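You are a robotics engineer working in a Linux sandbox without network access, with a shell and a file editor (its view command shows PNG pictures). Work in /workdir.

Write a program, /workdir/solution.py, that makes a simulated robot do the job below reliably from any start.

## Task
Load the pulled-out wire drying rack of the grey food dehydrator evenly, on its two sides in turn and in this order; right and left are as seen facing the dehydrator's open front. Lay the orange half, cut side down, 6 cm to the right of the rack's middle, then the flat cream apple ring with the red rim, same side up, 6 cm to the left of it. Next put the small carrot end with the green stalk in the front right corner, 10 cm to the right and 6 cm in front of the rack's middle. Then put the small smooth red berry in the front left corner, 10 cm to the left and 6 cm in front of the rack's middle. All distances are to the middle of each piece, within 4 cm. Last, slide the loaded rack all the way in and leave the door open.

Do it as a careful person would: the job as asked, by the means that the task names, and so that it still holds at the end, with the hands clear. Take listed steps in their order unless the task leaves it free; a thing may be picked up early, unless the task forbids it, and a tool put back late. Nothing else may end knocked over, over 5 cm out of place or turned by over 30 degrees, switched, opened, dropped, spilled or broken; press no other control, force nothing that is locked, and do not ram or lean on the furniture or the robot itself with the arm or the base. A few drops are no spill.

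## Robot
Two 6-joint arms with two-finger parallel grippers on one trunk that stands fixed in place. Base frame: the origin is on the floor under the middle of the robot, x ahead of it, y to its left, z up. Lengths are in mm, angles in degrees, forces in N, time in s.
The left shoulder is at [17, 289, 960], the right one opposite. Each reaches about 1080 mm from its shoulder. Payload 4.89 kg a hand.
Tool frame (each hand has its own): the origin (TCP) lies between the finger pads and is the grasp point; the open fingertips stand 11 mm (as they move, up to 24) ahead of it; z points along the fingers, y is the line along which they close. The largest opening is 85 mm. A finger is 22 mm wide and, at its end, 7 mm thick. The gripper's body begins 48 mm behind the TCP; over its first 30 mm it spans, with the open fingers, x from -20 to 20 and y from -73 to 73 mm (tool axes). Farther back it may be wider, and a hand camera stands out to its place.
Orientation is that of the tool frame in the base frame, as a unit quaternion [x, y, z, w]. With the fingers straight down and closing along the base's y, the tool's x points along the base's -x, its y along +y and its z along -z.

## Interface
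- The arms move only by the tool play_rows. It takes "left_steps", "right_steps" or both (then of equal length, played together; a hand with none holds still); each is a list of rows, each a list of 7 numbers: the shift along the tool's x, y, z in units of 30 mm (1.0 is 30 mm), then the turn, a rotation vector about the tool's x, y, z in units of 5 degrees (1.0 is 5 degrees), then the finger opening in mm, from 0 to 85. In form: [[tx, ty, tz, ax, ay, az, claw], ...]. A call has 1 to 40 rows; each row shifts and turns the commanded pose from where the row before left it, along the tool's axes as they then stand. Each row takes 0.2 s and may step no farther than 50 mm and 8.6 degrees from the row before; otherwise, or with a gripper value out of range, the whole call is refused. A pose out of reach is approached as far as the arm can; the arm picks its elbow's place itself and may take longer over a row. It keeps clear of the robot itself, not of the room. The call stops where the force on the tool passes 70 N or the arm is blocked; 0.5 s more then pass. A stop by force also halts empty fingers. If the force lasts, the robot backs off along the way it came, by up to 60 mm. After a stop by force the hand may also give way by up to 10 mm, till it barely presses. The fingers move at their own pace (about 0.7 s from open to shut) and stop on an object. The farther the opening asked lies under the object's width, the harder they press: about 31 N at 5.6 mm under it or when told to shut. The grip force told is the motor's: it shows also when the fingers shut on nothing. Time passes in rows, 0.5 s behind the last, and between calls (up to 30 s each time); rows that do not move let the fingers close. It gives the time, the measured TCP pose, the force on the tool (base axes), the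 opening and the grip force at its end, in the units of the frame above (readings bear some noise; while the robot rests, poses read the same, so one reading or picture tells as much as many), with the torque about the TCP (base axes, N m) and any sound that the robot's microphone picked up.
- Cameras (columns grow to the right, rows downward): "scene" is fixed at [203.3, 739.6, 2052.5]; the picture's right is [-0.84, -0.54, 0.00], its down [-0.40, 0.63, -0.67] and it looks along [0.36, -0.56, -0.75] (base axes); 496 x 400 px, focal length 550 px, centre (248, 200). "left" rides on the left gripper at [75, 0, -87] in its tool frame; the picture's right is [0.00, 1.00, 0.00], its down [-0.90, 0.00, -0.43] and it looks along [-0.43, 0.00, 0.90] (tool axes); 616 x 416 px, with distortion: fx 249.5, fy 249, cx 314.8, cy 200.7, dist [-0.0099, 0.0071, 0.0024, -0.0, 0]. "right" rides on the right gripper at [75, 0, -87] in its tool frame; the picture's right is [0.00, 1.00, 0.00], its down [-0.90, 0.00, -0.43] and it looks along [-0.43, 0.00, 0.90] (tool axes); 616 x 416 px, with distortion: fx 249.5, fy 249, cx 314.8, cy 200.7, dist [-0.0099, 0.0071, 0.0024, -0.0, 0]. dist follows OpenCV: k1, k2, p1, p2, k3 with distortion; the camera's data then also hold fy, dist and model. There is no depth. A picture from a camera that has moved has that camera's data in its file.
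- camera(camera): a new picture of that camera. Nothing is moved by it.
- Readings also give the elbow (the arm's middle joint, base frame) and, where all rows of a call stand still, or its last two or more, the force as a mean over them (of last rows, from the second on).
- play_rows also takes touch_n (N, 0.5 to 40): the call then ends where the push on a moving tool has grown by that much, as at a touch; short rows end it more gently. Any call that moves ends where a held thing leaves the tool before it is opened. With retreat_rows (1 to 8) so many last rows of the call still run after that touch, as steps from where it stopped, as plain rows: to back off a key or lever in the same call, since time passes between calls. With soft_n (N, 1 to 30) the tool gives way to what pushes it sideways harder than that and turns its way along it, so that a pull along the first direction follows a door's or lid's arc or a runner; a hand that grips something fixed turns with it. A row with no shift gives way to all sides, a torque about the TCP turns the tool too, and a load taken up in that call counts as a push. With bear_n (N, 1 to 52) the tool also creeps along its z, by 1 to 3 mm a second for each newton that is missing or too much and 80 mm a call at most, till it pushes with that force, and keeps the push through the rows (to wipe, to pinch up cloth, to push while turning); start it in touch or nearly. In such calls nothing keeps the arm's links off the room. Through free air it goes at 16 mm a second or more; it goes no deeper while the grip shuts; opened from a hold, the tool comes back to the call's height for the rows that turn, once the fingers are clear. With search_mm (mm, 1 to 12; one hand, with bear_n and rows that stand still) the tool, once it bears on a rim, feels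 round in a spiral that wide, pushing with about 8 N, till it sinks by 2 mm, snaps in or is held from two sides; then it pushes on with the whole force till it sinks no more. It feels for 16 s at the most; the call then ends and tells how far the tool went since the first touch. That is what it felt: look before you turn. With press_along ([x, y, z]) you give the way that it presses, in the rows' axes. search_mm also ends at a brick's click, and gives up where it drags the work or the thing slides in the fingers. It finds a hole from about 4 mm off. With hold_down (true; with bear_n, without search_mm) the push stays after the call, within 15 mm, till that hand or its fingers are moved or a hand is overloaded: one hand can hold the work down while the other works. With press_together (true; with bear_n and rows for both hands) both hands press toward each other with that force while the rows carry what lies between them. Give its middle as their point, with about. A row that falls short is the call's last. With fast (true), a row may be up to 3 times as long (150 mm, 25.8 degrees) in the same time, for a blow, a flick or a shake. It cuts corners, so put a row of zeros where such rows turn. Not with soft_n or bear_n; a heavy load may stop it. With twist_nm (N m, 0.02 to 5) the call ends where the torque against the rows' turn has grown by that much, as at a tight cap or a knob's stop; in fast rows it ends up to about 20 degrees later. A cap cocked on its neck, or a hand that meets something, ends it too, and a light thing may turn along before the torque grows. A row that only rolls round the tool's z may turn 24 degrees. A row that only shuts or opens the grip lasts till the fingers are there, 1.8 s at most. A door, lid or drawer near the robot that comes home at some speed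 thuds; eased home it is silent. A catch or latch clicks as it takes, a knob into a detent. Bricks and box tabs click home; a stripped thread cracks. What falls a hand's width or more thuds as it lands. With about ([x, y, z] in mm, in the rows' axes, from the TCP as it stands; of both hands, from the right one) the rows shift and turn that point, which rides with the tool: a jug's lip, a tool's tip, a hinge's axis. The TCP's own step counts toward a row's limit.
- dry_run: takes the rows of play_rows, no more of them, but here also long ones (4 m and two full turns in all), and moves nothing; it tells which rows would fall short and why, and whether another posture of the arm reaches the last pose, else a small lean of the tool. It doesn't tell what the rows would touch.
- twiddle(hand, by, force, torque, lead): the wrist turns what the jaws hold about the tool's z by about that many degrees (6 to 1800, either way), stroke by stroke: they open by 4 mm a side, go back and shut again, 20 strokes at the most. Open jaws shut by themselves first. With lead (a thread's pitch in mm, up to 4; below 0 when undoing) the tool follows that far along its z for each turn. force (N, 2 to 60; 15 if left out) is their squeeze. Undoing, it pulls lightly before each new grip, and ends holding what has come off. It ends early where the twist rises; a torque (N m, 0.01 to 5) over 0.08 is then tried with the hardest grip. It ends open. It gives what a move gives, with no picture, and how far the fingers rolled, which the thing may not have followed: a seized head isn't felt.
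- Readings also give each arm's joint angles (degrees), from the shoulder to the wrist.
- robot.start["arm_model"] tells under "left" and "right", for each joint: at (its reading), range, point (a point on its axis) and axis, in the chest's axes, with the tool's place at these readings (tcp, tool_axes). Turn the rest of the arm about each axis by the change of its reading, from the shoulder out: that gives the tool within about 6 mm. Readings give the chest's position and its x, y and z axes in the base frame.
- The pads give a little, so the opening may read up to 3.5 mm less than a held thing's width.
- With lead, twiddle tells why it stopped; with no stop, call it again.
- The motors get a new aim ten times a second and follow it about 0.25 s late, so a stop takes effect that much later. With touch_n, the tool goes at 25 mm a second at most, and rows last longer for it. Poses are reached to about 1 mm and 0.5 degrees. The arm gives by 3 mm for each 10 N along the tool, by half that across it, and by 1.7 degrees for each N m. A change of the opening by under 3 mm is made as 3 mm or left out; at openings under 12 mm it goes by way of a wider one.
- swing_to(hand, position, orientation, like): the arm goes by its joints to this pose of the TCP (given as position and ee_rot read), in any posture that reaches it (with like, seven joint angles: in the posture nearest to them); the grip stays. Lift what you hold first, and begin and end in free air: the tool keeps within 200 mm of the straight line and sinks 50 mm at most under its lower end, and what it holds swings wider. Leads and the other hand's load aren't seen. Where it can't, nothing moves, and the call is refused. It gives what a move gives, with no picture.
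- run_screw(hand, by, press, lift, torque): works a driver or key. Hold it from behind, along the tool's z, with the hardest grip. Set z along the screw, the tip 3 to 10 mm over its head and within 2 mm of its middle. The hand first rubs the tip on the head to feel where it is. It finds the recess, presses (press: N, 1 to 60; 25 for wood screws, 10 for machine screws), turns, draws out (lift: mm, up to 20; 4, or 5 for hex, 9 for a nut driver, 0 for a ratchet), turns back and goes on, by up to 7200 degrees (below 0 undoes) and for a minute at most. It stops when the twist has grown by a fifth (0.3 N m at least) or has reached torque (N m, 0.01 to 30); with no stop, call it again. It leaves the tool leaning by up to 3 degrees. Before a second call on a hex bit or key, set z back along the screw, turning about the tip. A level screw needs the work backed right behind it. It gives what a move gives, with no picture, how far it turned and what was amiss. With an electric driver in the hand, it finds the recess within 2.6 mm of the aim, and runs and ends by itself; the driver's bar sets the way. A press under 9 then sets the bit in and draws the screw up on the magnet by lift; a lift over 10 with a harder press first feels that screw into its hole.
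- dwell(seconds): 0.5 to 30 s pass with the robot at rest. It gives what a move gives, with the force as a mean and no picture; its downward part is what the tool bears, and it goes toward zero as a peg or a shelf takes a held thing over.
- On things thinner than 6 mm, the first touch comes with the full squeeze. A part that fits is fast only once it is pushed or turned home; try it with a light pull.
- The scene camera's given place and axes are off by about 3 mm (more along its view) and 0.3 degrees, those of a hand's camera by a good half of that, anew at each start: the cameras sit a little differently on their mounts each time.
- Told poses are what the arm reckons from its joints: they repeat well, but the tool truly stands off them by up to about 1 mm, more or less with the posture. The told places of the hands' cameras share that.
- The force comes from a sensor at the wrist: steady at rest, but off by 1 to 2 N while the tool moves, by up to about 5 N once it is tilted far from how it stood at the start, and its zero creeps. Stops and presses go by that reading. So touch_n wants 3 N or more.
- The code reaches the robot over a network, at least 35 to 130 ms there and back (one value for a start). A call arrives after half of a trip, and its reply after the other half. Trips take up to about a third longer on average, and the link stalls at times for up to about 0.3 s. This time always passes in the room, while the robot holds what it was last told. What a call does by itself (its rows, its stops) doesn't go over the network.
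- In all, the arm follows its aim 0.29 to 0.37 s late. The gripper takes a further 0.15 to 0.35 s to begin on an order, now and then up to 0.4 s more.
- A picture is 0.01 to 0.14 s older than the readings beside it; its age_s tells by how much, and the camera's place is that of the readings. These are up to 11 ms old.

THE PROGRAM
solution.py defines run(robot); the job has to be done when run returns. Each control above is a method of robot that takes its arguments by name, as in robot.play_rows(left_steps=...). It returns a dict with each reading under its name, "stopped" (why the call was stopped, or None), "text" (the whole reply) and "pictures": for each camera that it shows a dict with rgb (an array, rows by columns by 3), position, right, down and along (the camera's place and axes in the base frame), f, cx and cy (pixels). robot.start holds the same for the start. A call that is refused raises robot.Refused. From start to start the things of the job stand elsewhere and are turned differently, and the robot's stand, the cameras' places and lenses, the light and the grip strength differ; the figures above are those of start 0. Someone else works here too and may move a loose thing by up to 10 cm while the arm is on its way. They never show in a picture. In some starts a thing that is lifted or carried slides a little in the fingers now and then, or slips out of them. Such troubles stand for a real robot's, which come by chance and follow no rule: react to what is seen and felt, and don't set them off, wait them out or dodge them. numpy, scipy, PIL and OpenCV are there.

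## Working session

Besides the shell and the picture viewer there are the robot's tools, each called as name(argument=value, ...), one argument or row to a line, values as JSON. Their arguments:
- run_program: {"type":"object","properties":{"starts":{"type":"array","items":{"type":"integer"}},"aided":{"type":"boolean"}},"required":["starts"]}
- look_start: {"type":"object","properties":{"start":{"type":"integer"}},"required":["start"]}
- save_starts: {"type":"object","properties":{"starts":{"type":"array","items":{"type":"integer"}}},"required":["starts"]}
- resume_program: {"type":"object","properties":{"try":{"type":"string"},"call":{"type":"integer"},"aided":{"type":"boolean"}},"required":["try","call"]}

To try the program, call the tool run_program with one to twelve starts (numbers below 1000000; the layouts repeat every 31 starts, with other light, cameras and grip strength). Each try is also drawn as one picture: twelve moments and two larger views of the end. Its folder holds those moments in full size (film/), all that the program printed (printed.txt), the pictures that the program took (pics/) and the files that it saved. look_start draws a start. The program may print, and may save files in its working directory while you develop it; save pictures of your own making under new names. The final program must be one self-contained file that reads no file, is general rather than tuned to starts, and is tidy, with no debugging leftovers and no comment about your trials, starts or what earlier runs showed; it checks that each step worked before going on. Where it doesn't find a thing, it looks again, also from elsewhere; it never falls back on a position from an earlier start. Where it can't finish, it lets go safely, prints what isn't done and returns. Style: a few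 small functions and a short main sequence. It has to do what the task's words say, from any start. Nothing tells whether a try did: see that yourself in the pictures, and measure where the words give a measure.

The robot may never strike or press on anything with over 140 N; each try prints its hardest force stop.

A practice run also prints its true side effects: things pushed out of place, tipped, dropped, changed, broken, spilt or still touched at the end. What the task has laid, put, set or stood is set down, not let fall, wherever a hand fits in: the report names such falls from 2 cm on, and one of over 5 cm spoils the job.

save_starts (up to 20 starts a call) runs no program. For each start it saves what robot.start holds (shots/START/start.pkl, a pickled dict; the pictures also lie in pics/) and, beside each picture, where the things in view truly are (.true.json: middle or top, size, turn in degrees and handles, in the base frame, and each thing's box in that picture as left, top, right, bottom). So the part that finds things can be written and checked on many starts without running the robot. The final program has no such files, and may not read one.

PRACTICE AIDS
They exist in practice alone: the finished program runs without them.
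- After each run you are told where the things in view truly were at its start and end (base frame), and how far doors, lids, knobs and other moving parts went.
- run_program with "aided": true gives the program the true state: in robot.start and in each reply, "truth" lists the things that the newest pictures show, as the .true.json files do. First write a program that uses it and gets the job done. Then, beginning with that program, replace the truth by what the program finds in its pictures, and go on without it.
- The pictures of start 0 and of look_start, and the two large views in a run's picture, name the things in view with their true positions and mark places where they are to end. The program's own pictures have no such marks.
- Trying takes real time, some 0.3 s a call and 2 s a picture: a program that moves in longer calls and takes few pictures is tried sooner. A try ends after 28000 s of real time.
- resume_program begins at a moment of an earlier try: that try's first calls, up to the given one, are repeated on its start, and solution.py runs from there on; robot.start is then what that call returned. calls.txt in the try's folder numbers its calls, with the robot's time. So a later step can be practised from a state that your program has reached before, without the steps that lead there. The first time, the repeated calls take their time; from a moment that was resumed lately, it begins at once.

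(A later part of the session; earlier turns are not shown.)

```bash
cd /workdir/dev; cat build.sh; wc -l p*.py x_*.py; cat p0_head.py p1_geom.py p2_cell.py p3_plan.py
```

```text
#!/bin/bash
cd /workdir/dev
if [ "$1" = final ]; then cat p0_head.py p1_geom.py p2_cell.py p3_plan.py p4_see.py p5_steps.py > ../solution.py
else cat p0_head.py p1_geom.py p2_cell.py p3_plan.py p4_see.py p5_steps.py x_log.py x_dev.py $2 > ../solution.py; fi
python -c "import ast;ast.parse(open('/workdir/solution.py').read())"; wc -l ../solution.py
   42 p0_head.py
  144 p1_geom.py
  100 p2_cell.py
  151 p3_plan.py
  150 p4_see.py
   87 p4a_site.py
  194 p5_steps.py
   25 x_aided.py
   15 x_aided0.py
   15 x_dev.py
   21 x_exp.py
   10 x_grip.py
   22 x_log.py
    5 x_min.py
   69 x_steps1.py
 1050 total
"""Load the dehydrator's pulled-out rack with four pieces of food and slide it in.

Places are given in the work frame: its origin is on the floor under the middle of the pulled-out
rack, x points into the dehydrator, y to the left and z up. A pose is (x, y, z, yaw, lean, tilt);
with all angles 0 the fingers point down and close along y, and tilt swings them forward.
"""
from collections import namedtuple
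from contextlib import suppress
from functools import partial
from itertools import combinations, product

import cv2
import numpy as np
from scipy.ndimage import map_coordinates
from scipy.spatial.transform import Rotation

COUNTER, RACK = 914.0, 1026.0
SURFACES = {COUNTER: ((-155, -395), (450, 1100)), RACK: ((-100, -145), (180, 145))}      # least and most x, y
LOOKOUTS = np.array([(50, -270, COUNTER), (-30, 0, RACK), (30, 430, COUNTER), (-40, 190, COUNTER), (250, -270, COUNTER), (0, 800, COUNTER)])
HANDLE_FACE, HANDLE_TOP, RACK_TRAVEL = -102.0, 1035.0, 170.0
HOVER, ATTEMPTS = 90.0, 14
GRIP_RATE = 2.7                                     # most N of grip force gained by closing 1 mm
SIDES = {"left": 1, "right": -1}
DOWN, UP = np.diag([-1.0, 1.0, -1.0]), np.array([0.0, 0.0, 1.0])

CAMERA, SIGHT = np.array([75.0, 0.0, -87.0]), np.array([-0.34, 0.0, 0.94])   # in the tool frame

# outline: (radius, height) pairs; hue: range of its skin's colour, 0 for red and 1 for yellow;
# opening: of the fingers on the way in; gap: fingertips above the support; stiff: dislike of a tilted grip;
# width: first opening tried for the grip; squeeze: most grip force wanted (N)
Piece = namedtuple("Piece", "name goal outline hue opening gap stiff width squeeze")
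ORANGE = Piece("orange half", (0, -60), ((36, 0), (34.5, 10), (30, 20), (22, 28.5), (10, 34.6)), (0.5, 1), 85, 1.0, 1.0, 67.4, 10.0)
RING = Piece("apple ring", (0, 60), ((33.3, 0), (33.3, 6)), (-1, 0.42), 85, 0.5, 2.0, 66.5, 4.0)
CARROT = Piece("carrot end", (-60, -100), ((14, 0), (13, 14), (4, 20)), (0.25, 0.7), 56, 2.0, 1.0, 27.5, 6.0)
BERRY = Piece("berry", (-60, 100), ((6, 0), (12.5, 6), (14.5, 14), (12.5, 22), (6, 27)), (0.25, 0.62), 56, 3.0, 1.0, 29.5, 2.5)
PIECES = (ORANGE, RING, CARROT, BERRY)


class Trouble(Exception):
    """A step could not be done."""


# ---------------------------------------------------------------- the arms and the room

def block(x, y, z, yaw=0.0, rounding=0.0):
    """An upright block from its ranges, turned about its middle and grown by `rounding` in plan."""
    return [np.mean(x), np.mean(y), np.ptp(x) / 2, np.ptp(y) / 2, np.radians(yaw), rounding, *z]


RACK_BLOCKS = [block((-92, 180), (-140, 140), (1020, RACK)), block((HANDLE_FACE, -84), (-41, 41), (1022, HANDLE_TOP))]
KITCHEN = [
    block((-148, 480), (-390, 3000), (0, COUNTER)),
    block((465, 900), (-3000, 3000), (0, 2500)),                    # wall
    block((150, 480), (-420, 3000), (1450, 2500)),                  # wall cabinets
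    block((53, 480), (-1300, -402), (0, 2500)),                     # pantry
    block((22, 60), (-830, -720), (950, 1140)),                     # its knobs
    block((-160, 480), (-2300, -1300), (0, 2500)),                  # fridge
    block((50, 362), (-161, -141), (COUNTER, 1230)),                # dehydrator: right wall,
    block((50, 362), (141, 161), (COUNTER, 1230)),                  # left wall,
    block((50, 362), (-161, 161), (1158, 1230)),                    # head,
    block((66, 362), (-161, 161), (1086, 1230)),                    # top rack
    block((50, 362), (-161, 161), (COUNTER, 1020)),                 # and lower part
    block((24, 52), (-127, -93), (1178, 1214)),                     # its dial
    block((-257, 65), (211, 233), (COUNTER, 1170), yaw=-25),        # its door, which swings at a touch
    block((-220, -220), (304, 304), (1026, 1062), rounding=20),     # the door's knob
    block((250, 480), (235, 300), (COUNTER, 1050), rounding=55),    # things kept at the back
    block((195, 215), (600, 600), (COUNTER, 1060), rounding=105),   # egg cooker
    block((82, 130), (555, 650), (COUNTER, 1005)),                  # its handle and button
    block((70, 480), (790, 1400), (COUNTER, 1080)),                 # things farther along
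]


def radius(piece):
    return max(piece.outline)[0]


def height(piece):
    return piece.outline[-1][1]


def unit(vectors):
    return vectors / np.linalg.norm(vectors, axis=-1, keepdims=True)


def dot(a, b):
    return np.sum(a * b, axis=-1)


def wrap(degrees):
    return (degrees + 180) % 360 - 180


def yaw_matrix(degrees):
    return Rotation.from_euler("z", degrees, degrees=True).as_matrix()


def tool_axes(poses):
    turns = Rotation.from_euler("ZXY", poses[..., 3:].reshape(-1, 3) * [1, 1, -1], degrees=True)
    return turns.as_matrix().reshape(*poses.shape[:-1], 3, 3) @ DOWN


def shifted(pose, by):
    return pose + np.concatenate([by, np.zeros_like(by)], axis=-1)


def tip_reach(opening):
    """How far the fingertips stand ahead of the TCP; they advance as the fingers close."""
    return 11 + 0.94 * (np.sqrt(57.15 ** 2 - (opening / 2 - 4.9) ** 2) - 43)


def hand_balls(opening):
    """Balls (x, y, z, radius) in the tool frame that cover the hand; the first four are the pads."""
    half, tip = opening / 2, tip_reach(opening)
    fingers = [(half + 5, tip - 8, 11), (half + 7, tip - 26, 12), (half + 14, tip - 54, 20), (half / 5 + 44, -84, 20)]
    return np.array([(0, sign * y, z, r) for y, z, r in fingers for sign in (1, -1)]
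                    + [(0, 0, -76, 30), (0, 0, -118, 42), (-38, 0, -96, 24), (-38, 0, -116, 22), (83, 0, -99, 24),
                       (56, 0, -118, 12), (0, 0, -155, 43), (0, 0, -195, 46), (0, 0, -250, 47)])


def arm_balls(side, shoulder, facing, poses):
    """Balls over the links from the wrist back, the degrees left to the joints' limits, and the arm's heading."""
    sign, axes = SIDES[side], tool_axes(poses)
    wrist3 = poses[:, :3] - 242 * axes[..., 2]
    out = wrist3 - shoulder
    heading = np.arctan2(out[:, 1], out[:, 0]) + sign * np.arcsin(134 / np.hypot(*out.T[:2]).clip(135))
    ahead = np.stack([np.cos(heading), np.sin(heading), 0 * heading], axis=-1)
    inward = sign * np.cross(ahead, UP)
    link = unit(sign * np.cross(inward, axes[..., 2]))
    wrist2 = wrist3 - 100 * link
    wrist1 = wrist2 - 127 * inward
    far, high = dot(wrist1 - shoulder, ahead), wrist1[:, 2] - shoulder[2]
    span = np.hypot(far, high)
    rise = np.arctan2(high, far) + np.arccos(((span ** 2 + 425 ** 2 - 392 ** 2) / (850 * span)).clip(-1, 1))
    bend = np.arccos(((span ** 2 - 425 ** 2 - 392 ** 2) / (850 * 392)).clip(-1, 1))
    elbow = shoulder + 425 * (np.cos(rise)[:, None] * ahead + np.sin(rise)[:, None] * UP)
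    joints = np.degrees([heading, np.pi / 2 - rise, bend, np.pi / 2 - rise + bend + np.arctan2(link[:, 2], dot(link, ahead)),
                         np.arccos(dot(axes[..., 2], inward)), np.arctan2(dot(axes[..., 1], link), -dot(axes[..., 0], link))]).T
    joints[:, 0] = wrap(joints[:, 0] - facing)
    room = np.minimum(joints - [-168, -93, 8, -64, 15, -173], [168, 110, 160, 271, 165, 173] - joints).min(axis=1)
    capsules = [(wrist2 + 50 * link, wrist2 - 10 * link, 49, 2), (wrist2 - 20 * inward, wrist1, 61, 3),
                (wrist1, elbow, 63, 10), (elbow + 20 * inward, elbow + 140 * inward, 66, 2),
                (elbow + 138 * inward, shoulder + 138 * inward, 68, 6)]
    balls = [np.c_[a + (b - a) * t, np.full(len(poses), r)] for a, b, r, n in capsules for t in np.linspace(0, 1, n)]
    return np.stack(balls, axis=1), room - (span - 817).clip(0), np.degrees(heading)


def block_gaps(balls, blocks):
    """Distance from each ball to each block, negative where they overlap."""
    x, y, z, size = np.moveaxis(balls.astype(np.float32), -1, 0)[..., None]
    mid_x, mid_y, half_x, half_y, yaw, rounding, low, top = np.array(blocks, np.float32).T

    def outside(a, b):
        return np.sqrt(a.clip(0) ** 2 + b.clip(0) ** 2) + np.maximum(a, b).clip(None, 0)

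    x, y = x - mid_x, y - mid_y
    plan = outside(abs(x * np.cos(yaw) + y * np.sin(yaw)) - half_x, abs(y * np.cos(yaw) - x * np.sin(yaw)) - half_y)
    return outside(plan - rounding, np.maximum(low - z, z - top)) - size


def ball_gaps(balls, others):
    """Least distance between two sets of balls."""
    a, b = balls.astype(np.float32)[..., :, None, :], others.astype(np.float32)[..., None, :, :]
    apart = np.sqrt(sum((a[..., i] - b[..., i]) ** 2 for i in range(3)))
    return (apart - a[..., 3] - b[..., 3]).min(axis=(-1, -2))


def hidden(spot, eyes, margin):
    """Whether the line from a spot to each eye comes within a margin of anything in the kitchen."""
    line = spot + (eyes - spot)[..., None, :] * np.linspace(0, 1, 50)[:, None]
    return block_gaps(np.concatenate([line, np.full_like(line[..., :1], margin)], axis=-1), KITCHEN).min(axis=(-1, -2)) < 0


def risk(clearance):
    """Cost of passing something closely: 1 at a touch, fading within a few centimetres."""
    return np.exp(-clearance.clip(0) / 10) - clearance.clip(None, 0) / 10


def between(waypoints, step):
    """Poses along straight lines through the waypoints, at most `step` mm and step / 5 degrees apart."""
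    poses = [waypoints[0]]
    for a, b in zip(waypoints, waypoints[1:]):
        count = int(max(np.linalg.norm((b - a)[:3]), 5 * abs(b - a)[3:].sum()) / step) + 1
        poses += list(np.linspace(a, b, count + 1)[1:])
    return np.array(poses)


class Cell:
    """The robot and what is known of its surroundings."""

    def __init__(self, robot):
        self.robot, self.reading = robot, robot.start
        self.site = np.zeros(3)                     # x, y and yaw of the work frame in the base frame
        self.grip = dict.fromkeys(SIDES, 85.0)      # opening asked of each hand
        self.load = []                              # balls in the tool frame round the piece in the hand
        self.places = {}                            # middle of each piece's foot, while it is known
        self.traces = {}                            # where each piece was last seen or held
        self.tried = []                             # poses at which a piece was to be taken or set down
        self.rack = RACK_BLOCKS
        self.busy = None                            # the arm that is at work; the other one is parked
        self.random = np.random.default_rng(0)

    def from_base(self, point):
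        return (np.asarray(point, float) - [*self.site[:2], 0]) @ yaw_matrix(self.site[2])

    def shoulder(self, side):
        return self.from_base([60, 420 * SIDES[side], self.reading["chest position"][2]])

    def unwound(self, side, poses):
        """The same poses, each yaw within half a turn of the arm's heading, as the last joint has it."""
        flat = poses.reshape(-1, 6)
        heading = arm_balls(side, self.shoulder(side), -self.site[2], flat)[2]
        return np.c_[flat[:, :3], heading + wrap(flat[:, 3] - heading), flat[:, 4:]].reshape(poses.shape)

    def pose(self, side):
        axes = yaw_matrix(-self.site[2]) @ Rotation.from_quat(self.reading[side + "_ee_rot"]).as_matrix()
        angles = Rotation.from_matrix(axes @ DOWN).as_euler("ZXY", degrees=True) * [1, 1, -1]
        return self.unwound(side, np.r_[self.from_base(self.reading[side + "_position"]), angles])

    def opening(self, side):
        return self.reading[side + "_opening"]

    def balls(self, side, poses, opening):
        """Balls over the load, the hand and the arm at these poses, and the room left to the joints."""
        hand = np.array([*self.load, *hand_balls(opening)] if side == self.busy else hand_balls(opening))
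        middles = poses[:, None, :3] + hand[:, :3] @ tool_axes(poses).transpose(0, 2, 1)
        hand = np.concatenate([middles, np.tile(hand[:, 3:], (len(poses), 1, 1))], axis=-1)
        return hand, *arm_balls(side, self.shoulder(side), -self.site[2], poses)[:2]

    def clearance(self, side, poses, opening=None, support=0.0, target=None, alone=False, skim=1.0):
        """Least gap at each pose between this arm and all else.

        The pads and their load may touch what is no higher than `support`; their gaps to the counter,
        the rack and the food count `skim` times.
        """
        x, y, _ = self.from_base([0, 0, 0])
        blocks = KITCHEN + self.rack + [block((x - 165, x + 165), (y - 555, y + 555), (0, 800), -self.site[2])]
        blocks += [block((x, x), (y, y), (z, z + height(piece)), rounding=radius(piece))
                   for piece, (x, y, z) in self.places.items() if piece != target]
        blocks += [block((x, x), (y, y), (0, z + 65), rounding=70) for x, y, z in map(self.shoulder, SIDES)]
        flat = poses.reshape(-1, 6)
        hand, arm, room = self.balls(side, flat, opening or self.opening(side))
        moving = np.concatenate([hand, arm[:, :-6]], axis=1)
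        gaps = block_gaps(moving, blocks)
        tips, tops = gaps[:, :len(self.load) + 4], np.array(blocks)[:, 7]
        tips[..., tops <= HANDLE_TOP] *= skim
        tips[..., tops <= support] = np.inf
        least = np.min([gaps.min(axis=(1, 2)), 3 * room, ball_gaps(hand[:, :-3], arm[:, 6:])], axis=0)
        if not alone:
            idle = other(side)
            still = np.concatenate(self.balls(idle, self.pose(idle)[None], self.opening(idle))[:2], axis=1)
            least = np.minimum(least, ball_gaps(moving[:, 4:], still[:, 4:]) - 20)
        return least.reshape(poses.shape[:-1])

    def play(self, side, waypoints, step, **options):
        """Move along straight lines through the waypoints, `step` mm a row; tells why it stopped, if it did."""
        poses = between([self.pose(side), *waypoints], step)
        axes = tool_axes(poses)
        shifts = np.einsum("nji,nj->ni", axes[:-1], np.diff(poses[:, :3], axis=0)) / 30
        turns = Rotation.from_matrix(axes[:-1].transpose(0, 2, 1) @ axes[1:]).as_rotvec(degrees=True) / 5
        rows = np.c_[shifts, turns, np.full(len(shifts), self.grip[side])].tolist()
        for first in range(0, len(rows), 40):
            self.reading = self.robot.play_rows(**{side + "_steps": rows[first:first + 40]}, **options)
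            if self.reading["stopped"]:
                break
        return self.reading["stopped"]

    def set_grip(self, side, opening):
        self.grip[side] = float(opening)
        self.reading = self.robot.play_rows(**{side + "_steps": [[0] * 6 + [self.grip[side]]] * 4})

    def grip_force(self, side):
        """The grip force once the fingers have settled."""
        self.reading = self.robot.dwell(seconds=0.5)
        return self.reading[side + "_gripper_force"]

    def holds(self):
        return bool(self.load) and max(self.grip_force(self.busy) for _ in range(2)) > 0.6

    def picture(self, camera):
        return self.robot.camera(camera=camera)["pictures"][camera]


def other(side):
    return "left" if side == "right" else "right"


# ---------------------------------------------------------------- planning

def fall_hazard(cell, poses):
    """How bad it is if food slips out at these poses: worse from high up, near the counter's edge or over other food."""
    x, y, z = np.moveaxis(poses[..., :3], -1, 0)
    over_rack = (abs(x + 25) < 55) & (abs(y) < 105)
    fall = (z - 40 - np.where(over_rack, RACK, COUNTER)).clip(0, 250) / 100
    edge = np.maximum(-70 - x, -320 - y).clip(0) / 15
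    food = sum(5 * risk((np.hypot(x - u, y - v) - radius(piece) - 36).clip(0) / 3) for piece, (u, v, _) in cell.places.items())
    return (0.1 + fall) * (1 + edge + food)


def route_costs(cell, side, corners):
    """The length of each route, weighted by how close it comes to things and by the hazard to carried food."""
    legs = np.diff(corners, axis=-2)
    poses = corners[..., :-1, None, :] + legs[..., None, :] * np.linspace(0.1, 1, 10)[:, None]
    gaps = cell.clearance(side, poses, skim=2)
    toll = 1 + 40 * risk(gaps / 1.5) + (6 * fall_hazard(cell, poses) if cell.load else 0)
    return dot(np.linalg.norm(legs * [1, 1, 1, 4, 4, 4], axis=-1), toll.mean(axis=-1)) + 20000 * risk(gaps.min(axis=(-1, -2)))


def first_guesses(start, goal, rise):
    """Routes with three bends that pass this much above their higher end."""
    for shares, back in product(((0, 0, 0.5, 1, 1), (0, 0.3, 0.3, 0.8, 1)), range(4)):
        route = start + np.outer(shares, goal - start)
        route[1 if rise > 100 else 2:4, 2] = max(start[2], goal[2]) + rise
        route[1:4] += back * np.array([-35, 0, 0, 0, 0, 6 * np.cos(np.radians(start[3]))])
        yield route


def plan_route(cell, side, start, goal):
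    """Waypoints from start to goal: a straight line if that is clear, else the best of routes bent by random trials."""
    straight = cell.clearance(side, between([start, goal], 8))
    ends = min(straight[0], straight[-1])
    if straight[-1] < 0:
        raise Trouble(f"there is no room for the {side} arm")
    if not cell.load and straight.min() > max(min(30, ends - 2), 0):
        return [start, goal]
    trials = np.array([list(first_guesses(start, goal, rise)) for rise in (0, 60, 160, 250)])
    for effort in range(120):
        costs = route_costs(cell, side, trials)
        routes = trials[range(len(trials)), costs.argmin(axis=1)][np.argsort(costs.min(axis=1))]
        if effort % 40 == 39:
            for route in routes:
                if cell.clearance(side, between(route, 8)).min() > min(10, ends - 4):
                    return route
        noise = cell.random.normal(size=(len(routes), 15, 3, 6)) * (cell.random.random((len(routes), 15, 3, 6)) < 0.3)
        trials = np.repeat(routes[:, None], 16, axis=1)
        trials[:, 1:, 1:4] += noise * [60, 60, 60, 20, 0, 8] * (1 - effort % 40 / 46)
    raise Trouble(f"no clear way for the {side} arm")


def travel(cell, side, goal, lift=0):
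    """Go to a pose round whatever is in the way, first straight up by `lift`."""
    goal = cell.unwound(side, goal)
    stopped = cell.play(side, plan_route(cell, side, shifted(cell.pose(side), lift * UP), goal), 30 if cell.load else 35)
    if stopped or np.linalg.norm((cell.pose(side) - goal)[:3]) > 10:
        raise Trouble(f"the {side} arm did not get there: {stopped}")


def cheapest(options):
    """From (costs, values, label) triples, the least cost with its value and label."""
    costs, values, label = min(options, key=lambda option: option[0].min())
    return costs.min(), values.reshape(-1, values.shape[-1])[costs.argmin()], label


def use_arm(cell, side):
    """Swing the other arm out of this one's way, unless it already is."""
    if cell.busy == side:
        return
    idle = other(side)
    shoulder = cell.shoulder(idle)
    swing, reach, height = np.array(list(product(range(40, 91, 10), (330, 400), (1280, 1360)))).T
    heading = np.degrees(np.arctan2(-shoulder[1], -shoulder[0])) + SIDES[idle] * swing
    places = shoulder[:2] + reach[:, None] * yaw_matrix(heading)[:, :2, 0]
    poses = np.c_[places, height, heading, np.zeros((len(swing), 2))]
    travel(cell, idle, poses[np.argmin(10 * risk(cell.clearance(idle, poses) / 2) + abs(swing - 65) / 100)])
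    cell.busy = side


def angle_grid(tilts, yaws):
    """Poses at the origin, one row for each tilt and one column for each yaw."""
    return np.array([[(0.0, 0.0, 0.0, yaw, 0.0, tilt) for yaw in yaws] for tilt in tilts])


def aim_camera(cell, spot, distance, yaw):
    """Bring a hand's camera to look at a spot from about this distance and direction; gives that hand."""
    poses = angle_grid(range(-10, 41, 10), range(yaw - 60, yaw + 61, 15))
    axes = tool_axes(poses)
    poses = shifted(poses, spot - axes @ (CAMERA + distance * SIGHT))
    dislike = 3 * hidden(spot + 30 * UP, poses[..., :3] + axes @ CAMERA, 15) + abs(poses[..., 3] - yaw) / 60 + abs(poses[..., 5] - 10) / 30
    _, pose, side = cheapest(
        (10 * risk(cell.clearance(side, poses, alone=True) / 2) + dislike + abs(cell.shoulder(side)[1] - spot[1]) / 1000, poses, side)
        for side in SIDES)
    use_arm(cell, side)
    travel(cell, side, pose)
    return side


def grip_pose(piece, place, like):
    """The tool's pose, turned like the given one, when it holds a piece that stands at `place`."""
    axes = tool_axes(like)
    if place[2] == RACK:                            # a piece deep in the dehydrator is taken by its front part
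        place = place - [np.clip(place[0] - 62, 0, 18), 0, 0]
    slope = axes[..., 2:, 0]                        # tilted pads touch with their lowest corner
    tips = place + UP * (piece.gap + 11 * abs(slope)) + 7 * (4 * slope).clip(-1, 1) * unit(axes[..., 0] * [1, 1, 0])
    return shifted(like, tips - axes[..., 2] * tip_reach(2 * radius(piece)) - like[..., :3])


def backed_off(pose, distance):
    """A grip pose raised a little and drawn back along the fingers."""
    return shifted(pose, 14 * UP - distance * tool_axes(pose)[..., 2])


def grip_costs(cell, side, piece, poses, support):
    """How bad it is to come in along the fingers to each of these grip poses, or to try one again."""
    way_in = np.stack([poses] + [backed_off(poses, distance) for distance in (0, 30, 60, HOVER)])
    gaps = cell.clearance(side, way_in, piece.opening, support, piece, alone=True).min(axis=0)
    again = sum(np.exp(-dot(poses - tried, poses - tried) / 600) for tried in cell.tried)
    return 10 * risk(gaps) + 100 * (gaps < 0) + 1.5 * again


def put_options(cell, side, piece, tilts, spot):
    """For each tilt, poses that set a piece down at a spot or a little farther out, and their costs."""
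    like, shift = angle_grid(tilts, range(-180, 180, 10)), np.clip(spot[0] + 60, 0, 12)
    poses = cell.unwound(side, np.hstack([grip_pose(piece, spot - [back, 0, 0], like) for back in (0, shift)]))
    return poses, grip_costs(cell, side, piece, poses, spot[2]) + np.repeat([0, 0.6], like.shape[1])


def plan_grip(cell, piece):
    """The hand and its pose for taking a piece, chosen so that it can also be set down on the rack."""
    place, tilts, options = cell.places[piece], range(-65, 66, 5), []
    for side in SIDES:
        poses = cell.unwound(side, grip_pose(piece, place, angle_grid(tilts, range(-180, 180, 5))))
        puts, put_costs = put_options(cell, side, piece, tilts, np.r_[piece.goal, RACK])
        carry = (put_costs[:, None] + abs(puts[:, None, :, 3] - poses[:, :, None, 3]) / 150).min(axis=2)
        dislike = piece.stiff * (poses[..., 5] / 30) ** 2 + abs(poses[..., 3] - cell.pose(side)[3]) / 600
        options.append((grip_costs(cell, side, piece, poses, place[2]) + carry + dislike + 0.3 * (side != cell.busy), poses, side))
    cost, pose, side = cheapest(options)
    if cost > 100:
        raise Trouble(f"no hand can get at the {piece.name}")
    return side, pose


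def plan_put(cell, piece, spot):
    """The working hand's pose for setting its piece down, at the tilt at which it was taken."""
    now = cell.pose(cell.busy)
    poses, costs = put_options(cell, cell.busy, piece, [now[5]], spot)
    return poses[0, np.argmin(costs + abs(poses[..., 3] - now[3]) / 150)]
```

```bash
cd /workdir/dev; cat p4_see.py p5_steps.py x_log.py x_dev.py
```

```text
# ---------------------------------------------------------------- seeing

class View:
    """A picture, with its camera placed in the work frame of a given site."""

    def __init__(self, picture, site=np.zeros(3)):
        self.rgb = picture["rgb"].astype(np.float32)
        self.eye = (picture["position"] - site * [1, 1, 0]) @ yaw_matrix(site[2])
        self.axes = np.array([picture["right"], picture["down"], picture["along"]]) @ yaw_matrix(site[2])
        self.lens = np.array([[picture["f"], 0, picture["cx"]], [0, picture.get("fy", picture["f"]), picture["cy"]], [0, 0, 1.0]])
        self.distortion = np.array(picture.get("dist", np.zeros(5)), float)

    def colours(self, blur):
        """Log of red, green and blue, less that of the picture's whitest parts."""
        colours = np.log(cv2.GaussianBlur(self.rgb, (0, 0), blur) + 12)
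        least = colours.min(axis=-1)
        return np.moveaxis(colours - np.median(colours[least >= np.percentile(least, 90)], axis=0), -1, 0)

    def sample(self, image, points):
        """Values of a one-channel image where these points appear; NaN for points out of view."""
        k1, k2, p1, p2, k3 = self.distortion
        x, y, z = np.moveaxis((points - self.eye) @ self.axes.T, -1, 0)
        z = np.where(z > 0.3 * np.hypot(x, y), z, np.nan)
        x, y = x / z, y / z
        r2 = x * x + y * y
        gain = 1 + r2 * (k1 + r2 * (k2 + r2 * k3)) + 2 * (p1 * y + p2 * x)
        column = self.lens[0, 0] * (x * gain + p2 * r2) + self.lens[0, 2]
        row = self.lens[1, 1] * (y * gain + p1 * r2) + self.lens[1, 2]
        return map_coordinates(image, np.nan_to_num([row, column], nan=-1), order=1, cval=np.nan)

    def contrast(self, image, points, outward):
        """How much greater the image is just inside an outline than just outside it."""
        return np.nan_to_num(self.sample(image, points - outward) - self.sample(image, points + outward)).clip(-1, 1).mean(axis=-1)

    def ground(self, mask, height):
        """Where the rays of the masked pixels come down to a height."""
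        pixels = np.argwhere(mask)[:, None, ::-1].astype(float)
        if not len(pixels):
            return np.empty((0, 3))
        rays = np.c_[cv2.undistortPoints(pixels, self.lens, self.distortion)[:, 0], np.ones(len(pixels))] @ self.axes
        rays = rays[(rays[:, 2] < -0.2) & (height < self.eye[2])]
        return self.eye + rays * (height - self.eye[2]) / rays[:, 2:]


def ramp(values, low, high):
    return ((values - low) / (high - low)).clip(0, 1)


def slate(red, green, blue):
    """1 where a colour is dark and not brown, as the dehydrator's is."""
    return ramp((red + green + blue) / 3, -0.25, -0.55) * ramp(red - blue, 0.1, -0.02)


def darkness(red, green, blue):
    return -red


def edges(*lines):
    """Points along lines given as (one end, other end, way to the lighter side), and those ways."""
    return np.array([(point, way) for a, b, way in lines for point in np.linspace(a, b, 10)[1:-1]], float).transpose(1, 0, 2)


CORNERS = np.array(list(product((56, 359), (-157, 158), (920, 1229))))
CASING_AND_DOOR = edges(
    *[(a, b, np.sign(a + b - CORNERS[0] - CORNERS[-1])) for a, b in combinations(CORNERS, 2) if sum(a != b) == 1],
    *[((40, 163, z), (-220, 284, z), (0, 0, 0.4 * way)) for z, way in ((1164, 1), (1144, -1), (939, 1), (921, -1))],
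    *[((x, y, 930), (x, y, 1155), (-0.36 * way, 0.17 * way, 0)) for x, y, way in ((-238, 292, 1), (-223, 285, -1), (34, 165, 1))])
FRONT = edges(
    ((52, -29, 1206), (52, 29, 1206), (0, 0, 1)), ((52, -29, 1183.5), (52, 29, 1183.5), (0, 0, -1)),        # display
    ((52, 29, 1184), (52, 29, 1206), (0, 1, 0)), ((52, -29, 1184), (52, -29, 1206), (0, -1, 0)),
    ((-92, -39, 1034), (-92, 39, 1034), (1, 0, 0)), ((-103, -39, 1022), (-103, 39, 1022), (-1, 0, 0)),      # handle
    ((-92, 39, 1034), (-103, 39, 1026), (0, 1, 0)), ((-92, -39, 1034), (-103, -39, 1026), (0, -1, 0)),
    ((150, 155, 1229), (340, 155, 1229), (0, 1, 0)), ((150, -155, 1229), (340, -155, 1229), (0, -1, 0)))    # top


def fit_site(views, shading, outline, sites, reaches):
    """The contrast along an outline at the best of these sites, refined in ever smaller steps, and that site."""
    random = np.random.default_rng(0)
    for reach in reaches:
        images, scores = [shading(*view.colours(0.6 + reach / 10)) for view in views], []
        for part in np.array_split(sites, len(sites) // 4000 + 1):
            points, ways = outline[:, None] @ yaw_matrix(part[:, 2:]).transpose(0, 2, 1)
            points += part[:, None] * [1, 1, 0]
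            scores += list(sum(view.contrast(image, points, reach * ways) for view, image in zip(views, images)))
        best = sites[np.argsort(scores)[:-61:-1]]
        sites = np.concatenate([best, np.repeat(best, 100, axis=0) + random.normal(size=(6000, 3)) * reach * [0.6, 0.6, 0.16]])
    return max(scores), best[0]


def sites_facing_robot():
    """Sites all round the robot's front at which the dehydrator is turned toward it."""
    bearing, distance, turn = np.array(list(product(np.arange(-80, 80.1, 1.25), range(600, 1301, 20), range(-40, 41, 10)))).T
    middle = distance[:, None] * yaw_matrix(bearing[:, None])[:, :2, 0]
    return np.c_[middle - CORNERS[:, 0].mean() * yaw_matrix((bearing + turn)[:, None])[:, :2, 0], bearing + turn]


def silhouette(piece, feet, eye):
    """Points round a piece's outline as it is seen when it stands at each of these places, and the ways outward."""
    sight, turn = (feet + UP * height(piece) / 2 - eye)[:, None], np.linspace(0, 2 * np.pi, 24, endpoint=False)[:, None]
    side = unit(np.cross(sight, UP) + 1e-6)
    outward = unit(np.cos(turn) * side + np.sin(turn) * unit(np.cross(side, sight)) - radius(piece) * sight / dot(sight, sight)[..., None])
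    level, (radii, heights) = outward * [1, 1, 0], np.array(piece.outline).T
    widest = np.argmax(np.linalg.norm(level, axis=-1, keepdims=True) * radii + outward[..., 2:] * heights, axis=-1)[..., None]
    return feet[:, None] + radii[widest] * unit(level) + heights[widest] * UP, outward


def looks_like(view, colours, piece, foot):
    """Whether the colours at a place are those of a piece: the hue of its skin, and a green stalk or none."""
    points, outward = silhouette(piece, foot[None], view.eye)
    skin = np.array([np.nanmedian(view.sample(image, points - 3.5 * outward)) for image in colours])
    hue = (skin[1] - skin[2]) / (skin[0] - skin[2])
    red, green, blue = colours
    within = points + (points.mean(axis=1) - points) * np.linspace(0.15, 1, 8)[:, None, None]
    stalk = np.nanpercentile(view.sample(np.minimum(green - (red + blue) / 2, skin[0] - red), within), 97)
    return piece.hue[0] < hue < piece.hue[1] and {CARROT: stalk > 0.12, BERRY: stalk < 0.08}.get(piece, True)


def matches(view, colours, piece, level):
    """Places on the counter or on the rack where a piece fits the picture, each with the contrast along its outline."""
    redness = ramp(colours[0] - (colours[1] + colours[2]) / 2, 0.25, 0.55)

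    def fit(feet):
        points, outward = silhouette(piece, feet, view.eye)
        return view.contrast(redness, points, outward * np.maximum(3, np.linalg.norm(points - view.eye, axis=-1, keepdims=True) / 150))

    feet = np.unique(np.round(view.ground(redness > 0.4, level + height(piece) / 2)[:, :2] / 3) * 3, axis=0)
    feet = feet[((feet > SURFACES[level][0]) & (feet < SURFACES[level][1])).all(axis=1)]
    feet = np.c_[feet, np.full(len(feet), level)]
    scores = fit(feet)
    while scores.max(initial=0) > 0.4:
        near = feet[scores.argmax()] + np.array(list(product(range(-4, 5), range(-4, 5), [0])))
        fits = fit(near)
        foot = np.r_[np.average(near[:, :2], axis=0, weights=np.exp(fits / 0.02)), level]
        scores[np.linalg.norm(feet - foot, axis=1) < radius(piece)] = 0
        if fits.max() > 0.68 and looks_like(view, colours, piece, foot) and not hidden(foot + 12 * UP, view.eye, 3):
            yield fits.max(), piece, foot


def find_pieces(view):
    """The place of each piece that a picture shows; the best match claims its patch of the picture."""
    colours, found = view.colours(0.5), {}
    options = [match for piece in PIECES for level in SURFACES for match in matches(view, colours, piece, level)]
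    for _, piece, foot in sorted(options, key=lambda match: -match[0]):
        sight = unit(foot + UP * height(piece) / 2 - view.eye)
        if piece not in found and all(np.linalg.norm(np.cross(place + UP * height(rival) / 2 - view.eye, sight)) > 0.9 * radius(rival)
                                      for rival, place in found.items()):
            found[piece] = foot
    return found


# ---------------------------------------------------------------- the steps

def find_dehydrator(cell):
    """Place the work frame roughly from all cameras, then exactly from close in front; else look from elsewhere."""
    for yaw in (0, 20, -20):
        views = [View(cell.picture(camera)) for camera in ("scene", *SIDES)]
        contrast, cell.site = fit_site(views, slate, CASING_AND_DOOR, sites_facing_robot(), (20, 14, 10, 7, 5, 4))
        if contrast < 0.25:
            for side in SIDES:
                cell.play(side, [cell.pose(side) + [0, 0, 40, 0, 0, 15]], 20)
            continue
        view = View(cell.picture(aim_camera(cell, np.array([0, 0, RACK]), 480, yaw)))
        near = cell.site + list(product(range(-40, 41, 5), range(-40, 41, 5), range(-6, 7, 2)))
        contrast, cell.site = fit_site([view], darkness, FRONT, near, (8, 6, 4, 2, 1.5, 1.5))
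        if contrast > 0.4:
            return
    raise Trouble("the dehydrator was not found")


def look(cell, side):
    """Take a picture with a hand's camera and note where the pieces in it lie; gives those pieces."""
    seen = find_pieces(View(cell.picture(side), cell.site))
    cell.places.update(seen)
    cell.traces.update(seen)
    return seen


def search(cell, piece):
    """Unless its place is known, look for a piece near its last trace, then everywhere, then from other directions."""
    trace = cell.traces.get(piece, 4 * np.r_[piece.goal, 0])
    for yaw, spot in product((0, 40, -40), sorted(LOOKOUTS, key=lambda spot: np.linalg.norm((spot - trace)[:2]))):
        if piece in cell.places:
            return
        with suppress(Trouble):
            look(cell, aim_camera(cell, spot, 480, yaw))
    if piece not in cell.places:
        raise Trouble(f"the {piece.name} was not found")


def find_food(cell):
    for piece in (RING, BERRY, ORANGE, CARROT):
        search(cell, piece)


def move(cell, waypoints, step, **options):
    """A short straight move of the working hand that must not be stopped."""
    stopped = cell.play(cell.busy, waypoints, step, **options)
    if stopped:
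        raise Trouble(stopped)


def reach_for(cell, piece):
    """Bring open fingers round a piece, looking at it again on each stage of the way in; gives their pose."""
    side, pose = plan_grip(cell, piece)
    cell.tried.append(pose)
    use_arm(cell, side)
    cell.set_grip(side, piece.opening)
    planned = cell.places[piece]
    travel(cell, side, backed_off(pose, HOVER))
    for distance in (35, 0):
        del cell.places[piece]
        place = look(cell, side).get(piece)
        if place is None or np.linalg.norm(place - planned) > 15:
            raise Trouble(f"the {piece.name} is not where it was")
        pose = grip_pose(piece, place, pose)
        if grip_costs(cell, side, piece, pose[None], place[2]) > 100:
            raise Trouble(f"there is no room round the {piece.name}")
        move(cell, [backed_off(pose, 35), backed_off(pose, distance)], 10, touch_n=5)
    rise = piece.gap + (tip_reach(2 * radius(piece)) - tip_reach(piece.opening)) * np.cos(np.radians(pose[5]))
    move(cell, [pose], 3, touch_n=4)
    if cell.play(side, [shifted(pose, -(rise + 7) * UP)], 1, touch_n=4):
        pose[2] = cell.pose(side)[2] + rise
    move(cell, [pose], 5)
    return pose


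def take(cell, piece):
    """Grip a piece no harder than it stands."""
    pose, side = reach_for(cell, piece), cell.busy
    foot, opening, force = cell.places.pop(piece), piece.width, 0.0
    while force < 0.6 * piece.squeeze:
        if opening < piece.width - 9:
            raise Trouble(f"the fingers missed the {piece.name}")
        if cell.grip[side] - opening < 3:           # the fingers make small steps only from a wider opening
            cell.set_grip(side, opening + 3.5)
        cell.set_grip(side, opening)
        force = cell.grip_force(side)
        opening -= (piece.squeeze - force) / GRIP_RATE
    rim = foot + 12 * UP + (radius(piece) - 12) * yaw_matrix(range(0, 360, 60))[:, :, 0]
    cell.load = [(*middle, 12) for middle in (rim - pose[:3]) @ tool_axes(pose)]


def put(cell, piece, spot):
    """Carry the held piece to a spot, lower it till it rests there, let go and look at it."""
    side, pose = cell.busy, plan_put(cell, piece, spot)
    cell.tried.append(pose)
    travel(cell, side, shifted(pose, 28 * UP), lift=25)
    stopped = cell.play(side, [shifted(pose, 10 * UP)], 5, touch_n=4) or cell.play(side, [shifted(pose, -10 * UP)], 1.5, touch_n=3)
    if not stopped or not cell.holds() or cell.pose(side)[2] > pose[2] + 18:
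        raise Trouble(f"the {piece.name} did not come to rest in the fingers")
    cell.set_grip(side, piece.opening)
    cell.load, cell.traces[piece] = [], spot
    move(cell, [backed_off(pose, 0), backed_off(pose, HOVER)], 12)
    look(cell, side)


def withdraw(cell, piece):
    """After a mishap, open the hand if it is empty, and draw it back from anything near."""
    side = cell.busy
    if not cell.holds():
        if cell.load:
            cell.load, cell.traces[piece] = [], cell.pose(side)[:3]
        cell.set_grip(side, piece.opening)
    poses = np.array([backed_off(cell.pose(side), distance) for distance in range(0, 91, 15)])
    cell.play(side, poses[:np.argmax(cell.clearance(side, poses).clip(None, 30)) + 1], 12, touch_n=10)


def let_go(cell, piece):
    """Set a piece that is still held back where it came from, or else on whatever is below it."""
    if not cell.load:
        return
    try:
        put(cell, piece, cell.traces[piece])
    except Trouble:
        cell.play(cell.busy, [shifted(cell.pose(cell.busy), -350 * UP)], 3, touch_n=4)
        cell.load = []
        withdraw(cell, piece)


def in_place(cell, piece):
    return piece in cell.places and np.linalg.norm(cell.places[piece] - [*piece.goal, RACK]) < 25


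def load(cell, piece, laid=False):
    """Lay a piece in its place on the rack, starting over whenever a step goes wrong or the piece falls."""
    for _ in range(ATTEMPTS):
        if not cell.load:
            search(cell, piece)
        if laid and in_place(cell, piece):
            return
        try:
            if not cell.load:
                take(cell, piece)
            put(cell, piece, np.r_[piece.goal, RACK])
            laid = True
        except Trouble as trouble:
            print(f"Trying the {piece.name} again: {trouble}")
            withdraw(cell, piece)
            laid = False
    let_go(cell, piece)
    raise Trouble(f"the {piece.name} is not in its place")


def check_rack(cell):
    """Look at the loaded rack afresh, and put right what has left its place."""
    cell.places.clear()
    look(cell, aim_camera(cell, np.array([-30.0, 0.0, RACK]), 330, 0))
    for piece in PIECES:
        load(cell, piece, laid=True)


def slide_in(cell):
    """Push the rack home by its handle with shut fingers, and draw the hand back."""
    poses = angle_grid((55, 60, 65), (-10, 0, 10))
    poses = shifted(poses, [HANDLE_FACE, 0, HANDLE_TOP - 6] - tool_axes(poses) @ [-6, 0, tip_reach(0)])
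    ahead, cell.rack, places, cell.places = np.array([1.0, 0.0, 0.0]), [], cell.places, {}
    stroke = np.stack([shifted(poses, distance * ahead) for distance in np.linspace(-50, RACK_TRAVEL, 6)])
    dislike = abs(poses[..., 3]) / 20 + abs(poses[..., 5] - 60) / 10
    _, pose, side = cheapest((10 * risk(cell.clearance(side, stroke, 1, alone=True).min(axis=0)) + dislike + 0.5 * (side != cell.busy), poses, side)
                             for side in SIDES)
    cell.rack, cell.places = RACK_BLOCKS, places
    use_arm(cell, side)
    cell.set_grip(side, 0)
    travel(cell, side, shifted(pose, -50 * ahead))
    move(cell, [shifted(pose, -20 * ahead)], 10, touch_n=5)
    cell.play(side, [shifted(pose, (RACK_TRAVEL - 25) * ahead)], 3, touch_n=40)
    stopped = cell.play(side, [shifted(pose, (RACK_TRAVEL + 20) * ahead)], 1, touch_n=12)
    travelled = cell.pose(side)[0] - pose[0]
    move(cell, [shifted(pose, 40 * ahead), shifted(pose, -50 * ahead + 50 * UP)], 20)
    if not stopped or travelled < RACK_TRAVEL - 14:
        raise Trouble("the rack is not all the way in")


def run(robot):
    cell = Cell(robot)
    steps = {"find the dehydrator": find_dehydrator, "find the food": find_food,
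             **{f"lay the {piece.name}": partial(load, piece=piece) for piece in PIECES},
             "check the loaded rack": check_rack, "slide the rack in": slide_in}
    for done, step in enumerate(steps.values()):
        try:
            step(cell)
        except (Trouble, robot.Refused) as trouble:
            print(f"Stopped: {trouble}. Not done: {', '.join(list(steps)[done:])}.")
            return


# ================= development only
import pickle,time
np.set_printoptions(suppress=True,precision=1,linewidth=200)
NAMES=dict(zip(PIECES,['orange half','apple ring','carrot end','frozen strawberry']))
_n=[0]; _true={}
def _picture(self,camera):
    r=self.robot.camera(camera=camera); _n[0]+=1; p=r['pictures'][camera]
    import inspect; tag='/'.join(f.function for f in inspect.stack()[1:5])
    pickle.dump(dict(pic=p,truth=r.get('truth'),site=self.site.copy(),true_site=_true.get('site'),reading={k:v for k,v in self.reading.items() if k not in('pictures','truth')},cam=camera,tag=tag,load=self.load,places={k.name:v for k,v in self.places.items()}),open(f'p{_n[0]:03d}.pkl','wb'))
    p['truth']=r.get('truth'); print(f'       picture {_n[0]} {camera} {tag}')
    return p
Cell.picture=_picture
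def _logged(f):
    def g(self,side,*a,**k):
        out=f(self,side,*a,**k); r=self.reading
        import inspect; who=[x.function for x in inspect.stack()[1:3]]
        print(f"{r['t']:6.1f} cpu{time.process_time():4.0f} {f.__name__[:4]} {who[1][:8]}/{who[0][:6]}",side[0],self.pose(side),'F',r[side+'_wrist_force'],'grip',self.grip[side],r[side+'_opening'],r[side+'_gripper_force'],(r['stopped'] or '').replace('the force on the tool changed by as much as was asked; the commanded pose now lies on the row\'s line, as far along as the tool got','TOUCH'),*[l for l in r['text'].split('\n') if 'sound' in l or 'heard' in l])
        return out
    return g
Cell.play=_logged(Cell.play); Cell.set_grip=_logged(Cell.set_grip); Cell.grip_force=_logged(Cell.grip_force)
_find=find_pieces
def find_pieces(view):
    out=_find(view); print('          seen',*[f'{p.name}{v}' for p,v in out.items()]); return out
_fit=fit_site
def fit_site(*a):
    out=_fit(*a); print('Site %.2f'%out[0],out[1]); return out
_run=run
def run(robot):
    import io,contextlib
    buf=io.StringIO()
    try:
        with contextlib.redirect_stdout(buf): _run(robot)
    finally:
        open('log.txt','w').write(buf.getvalue())
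        print('\n'.join(l[:150] for l in buf.getvalue().split('\n') if l[:1].isalpha()))
```

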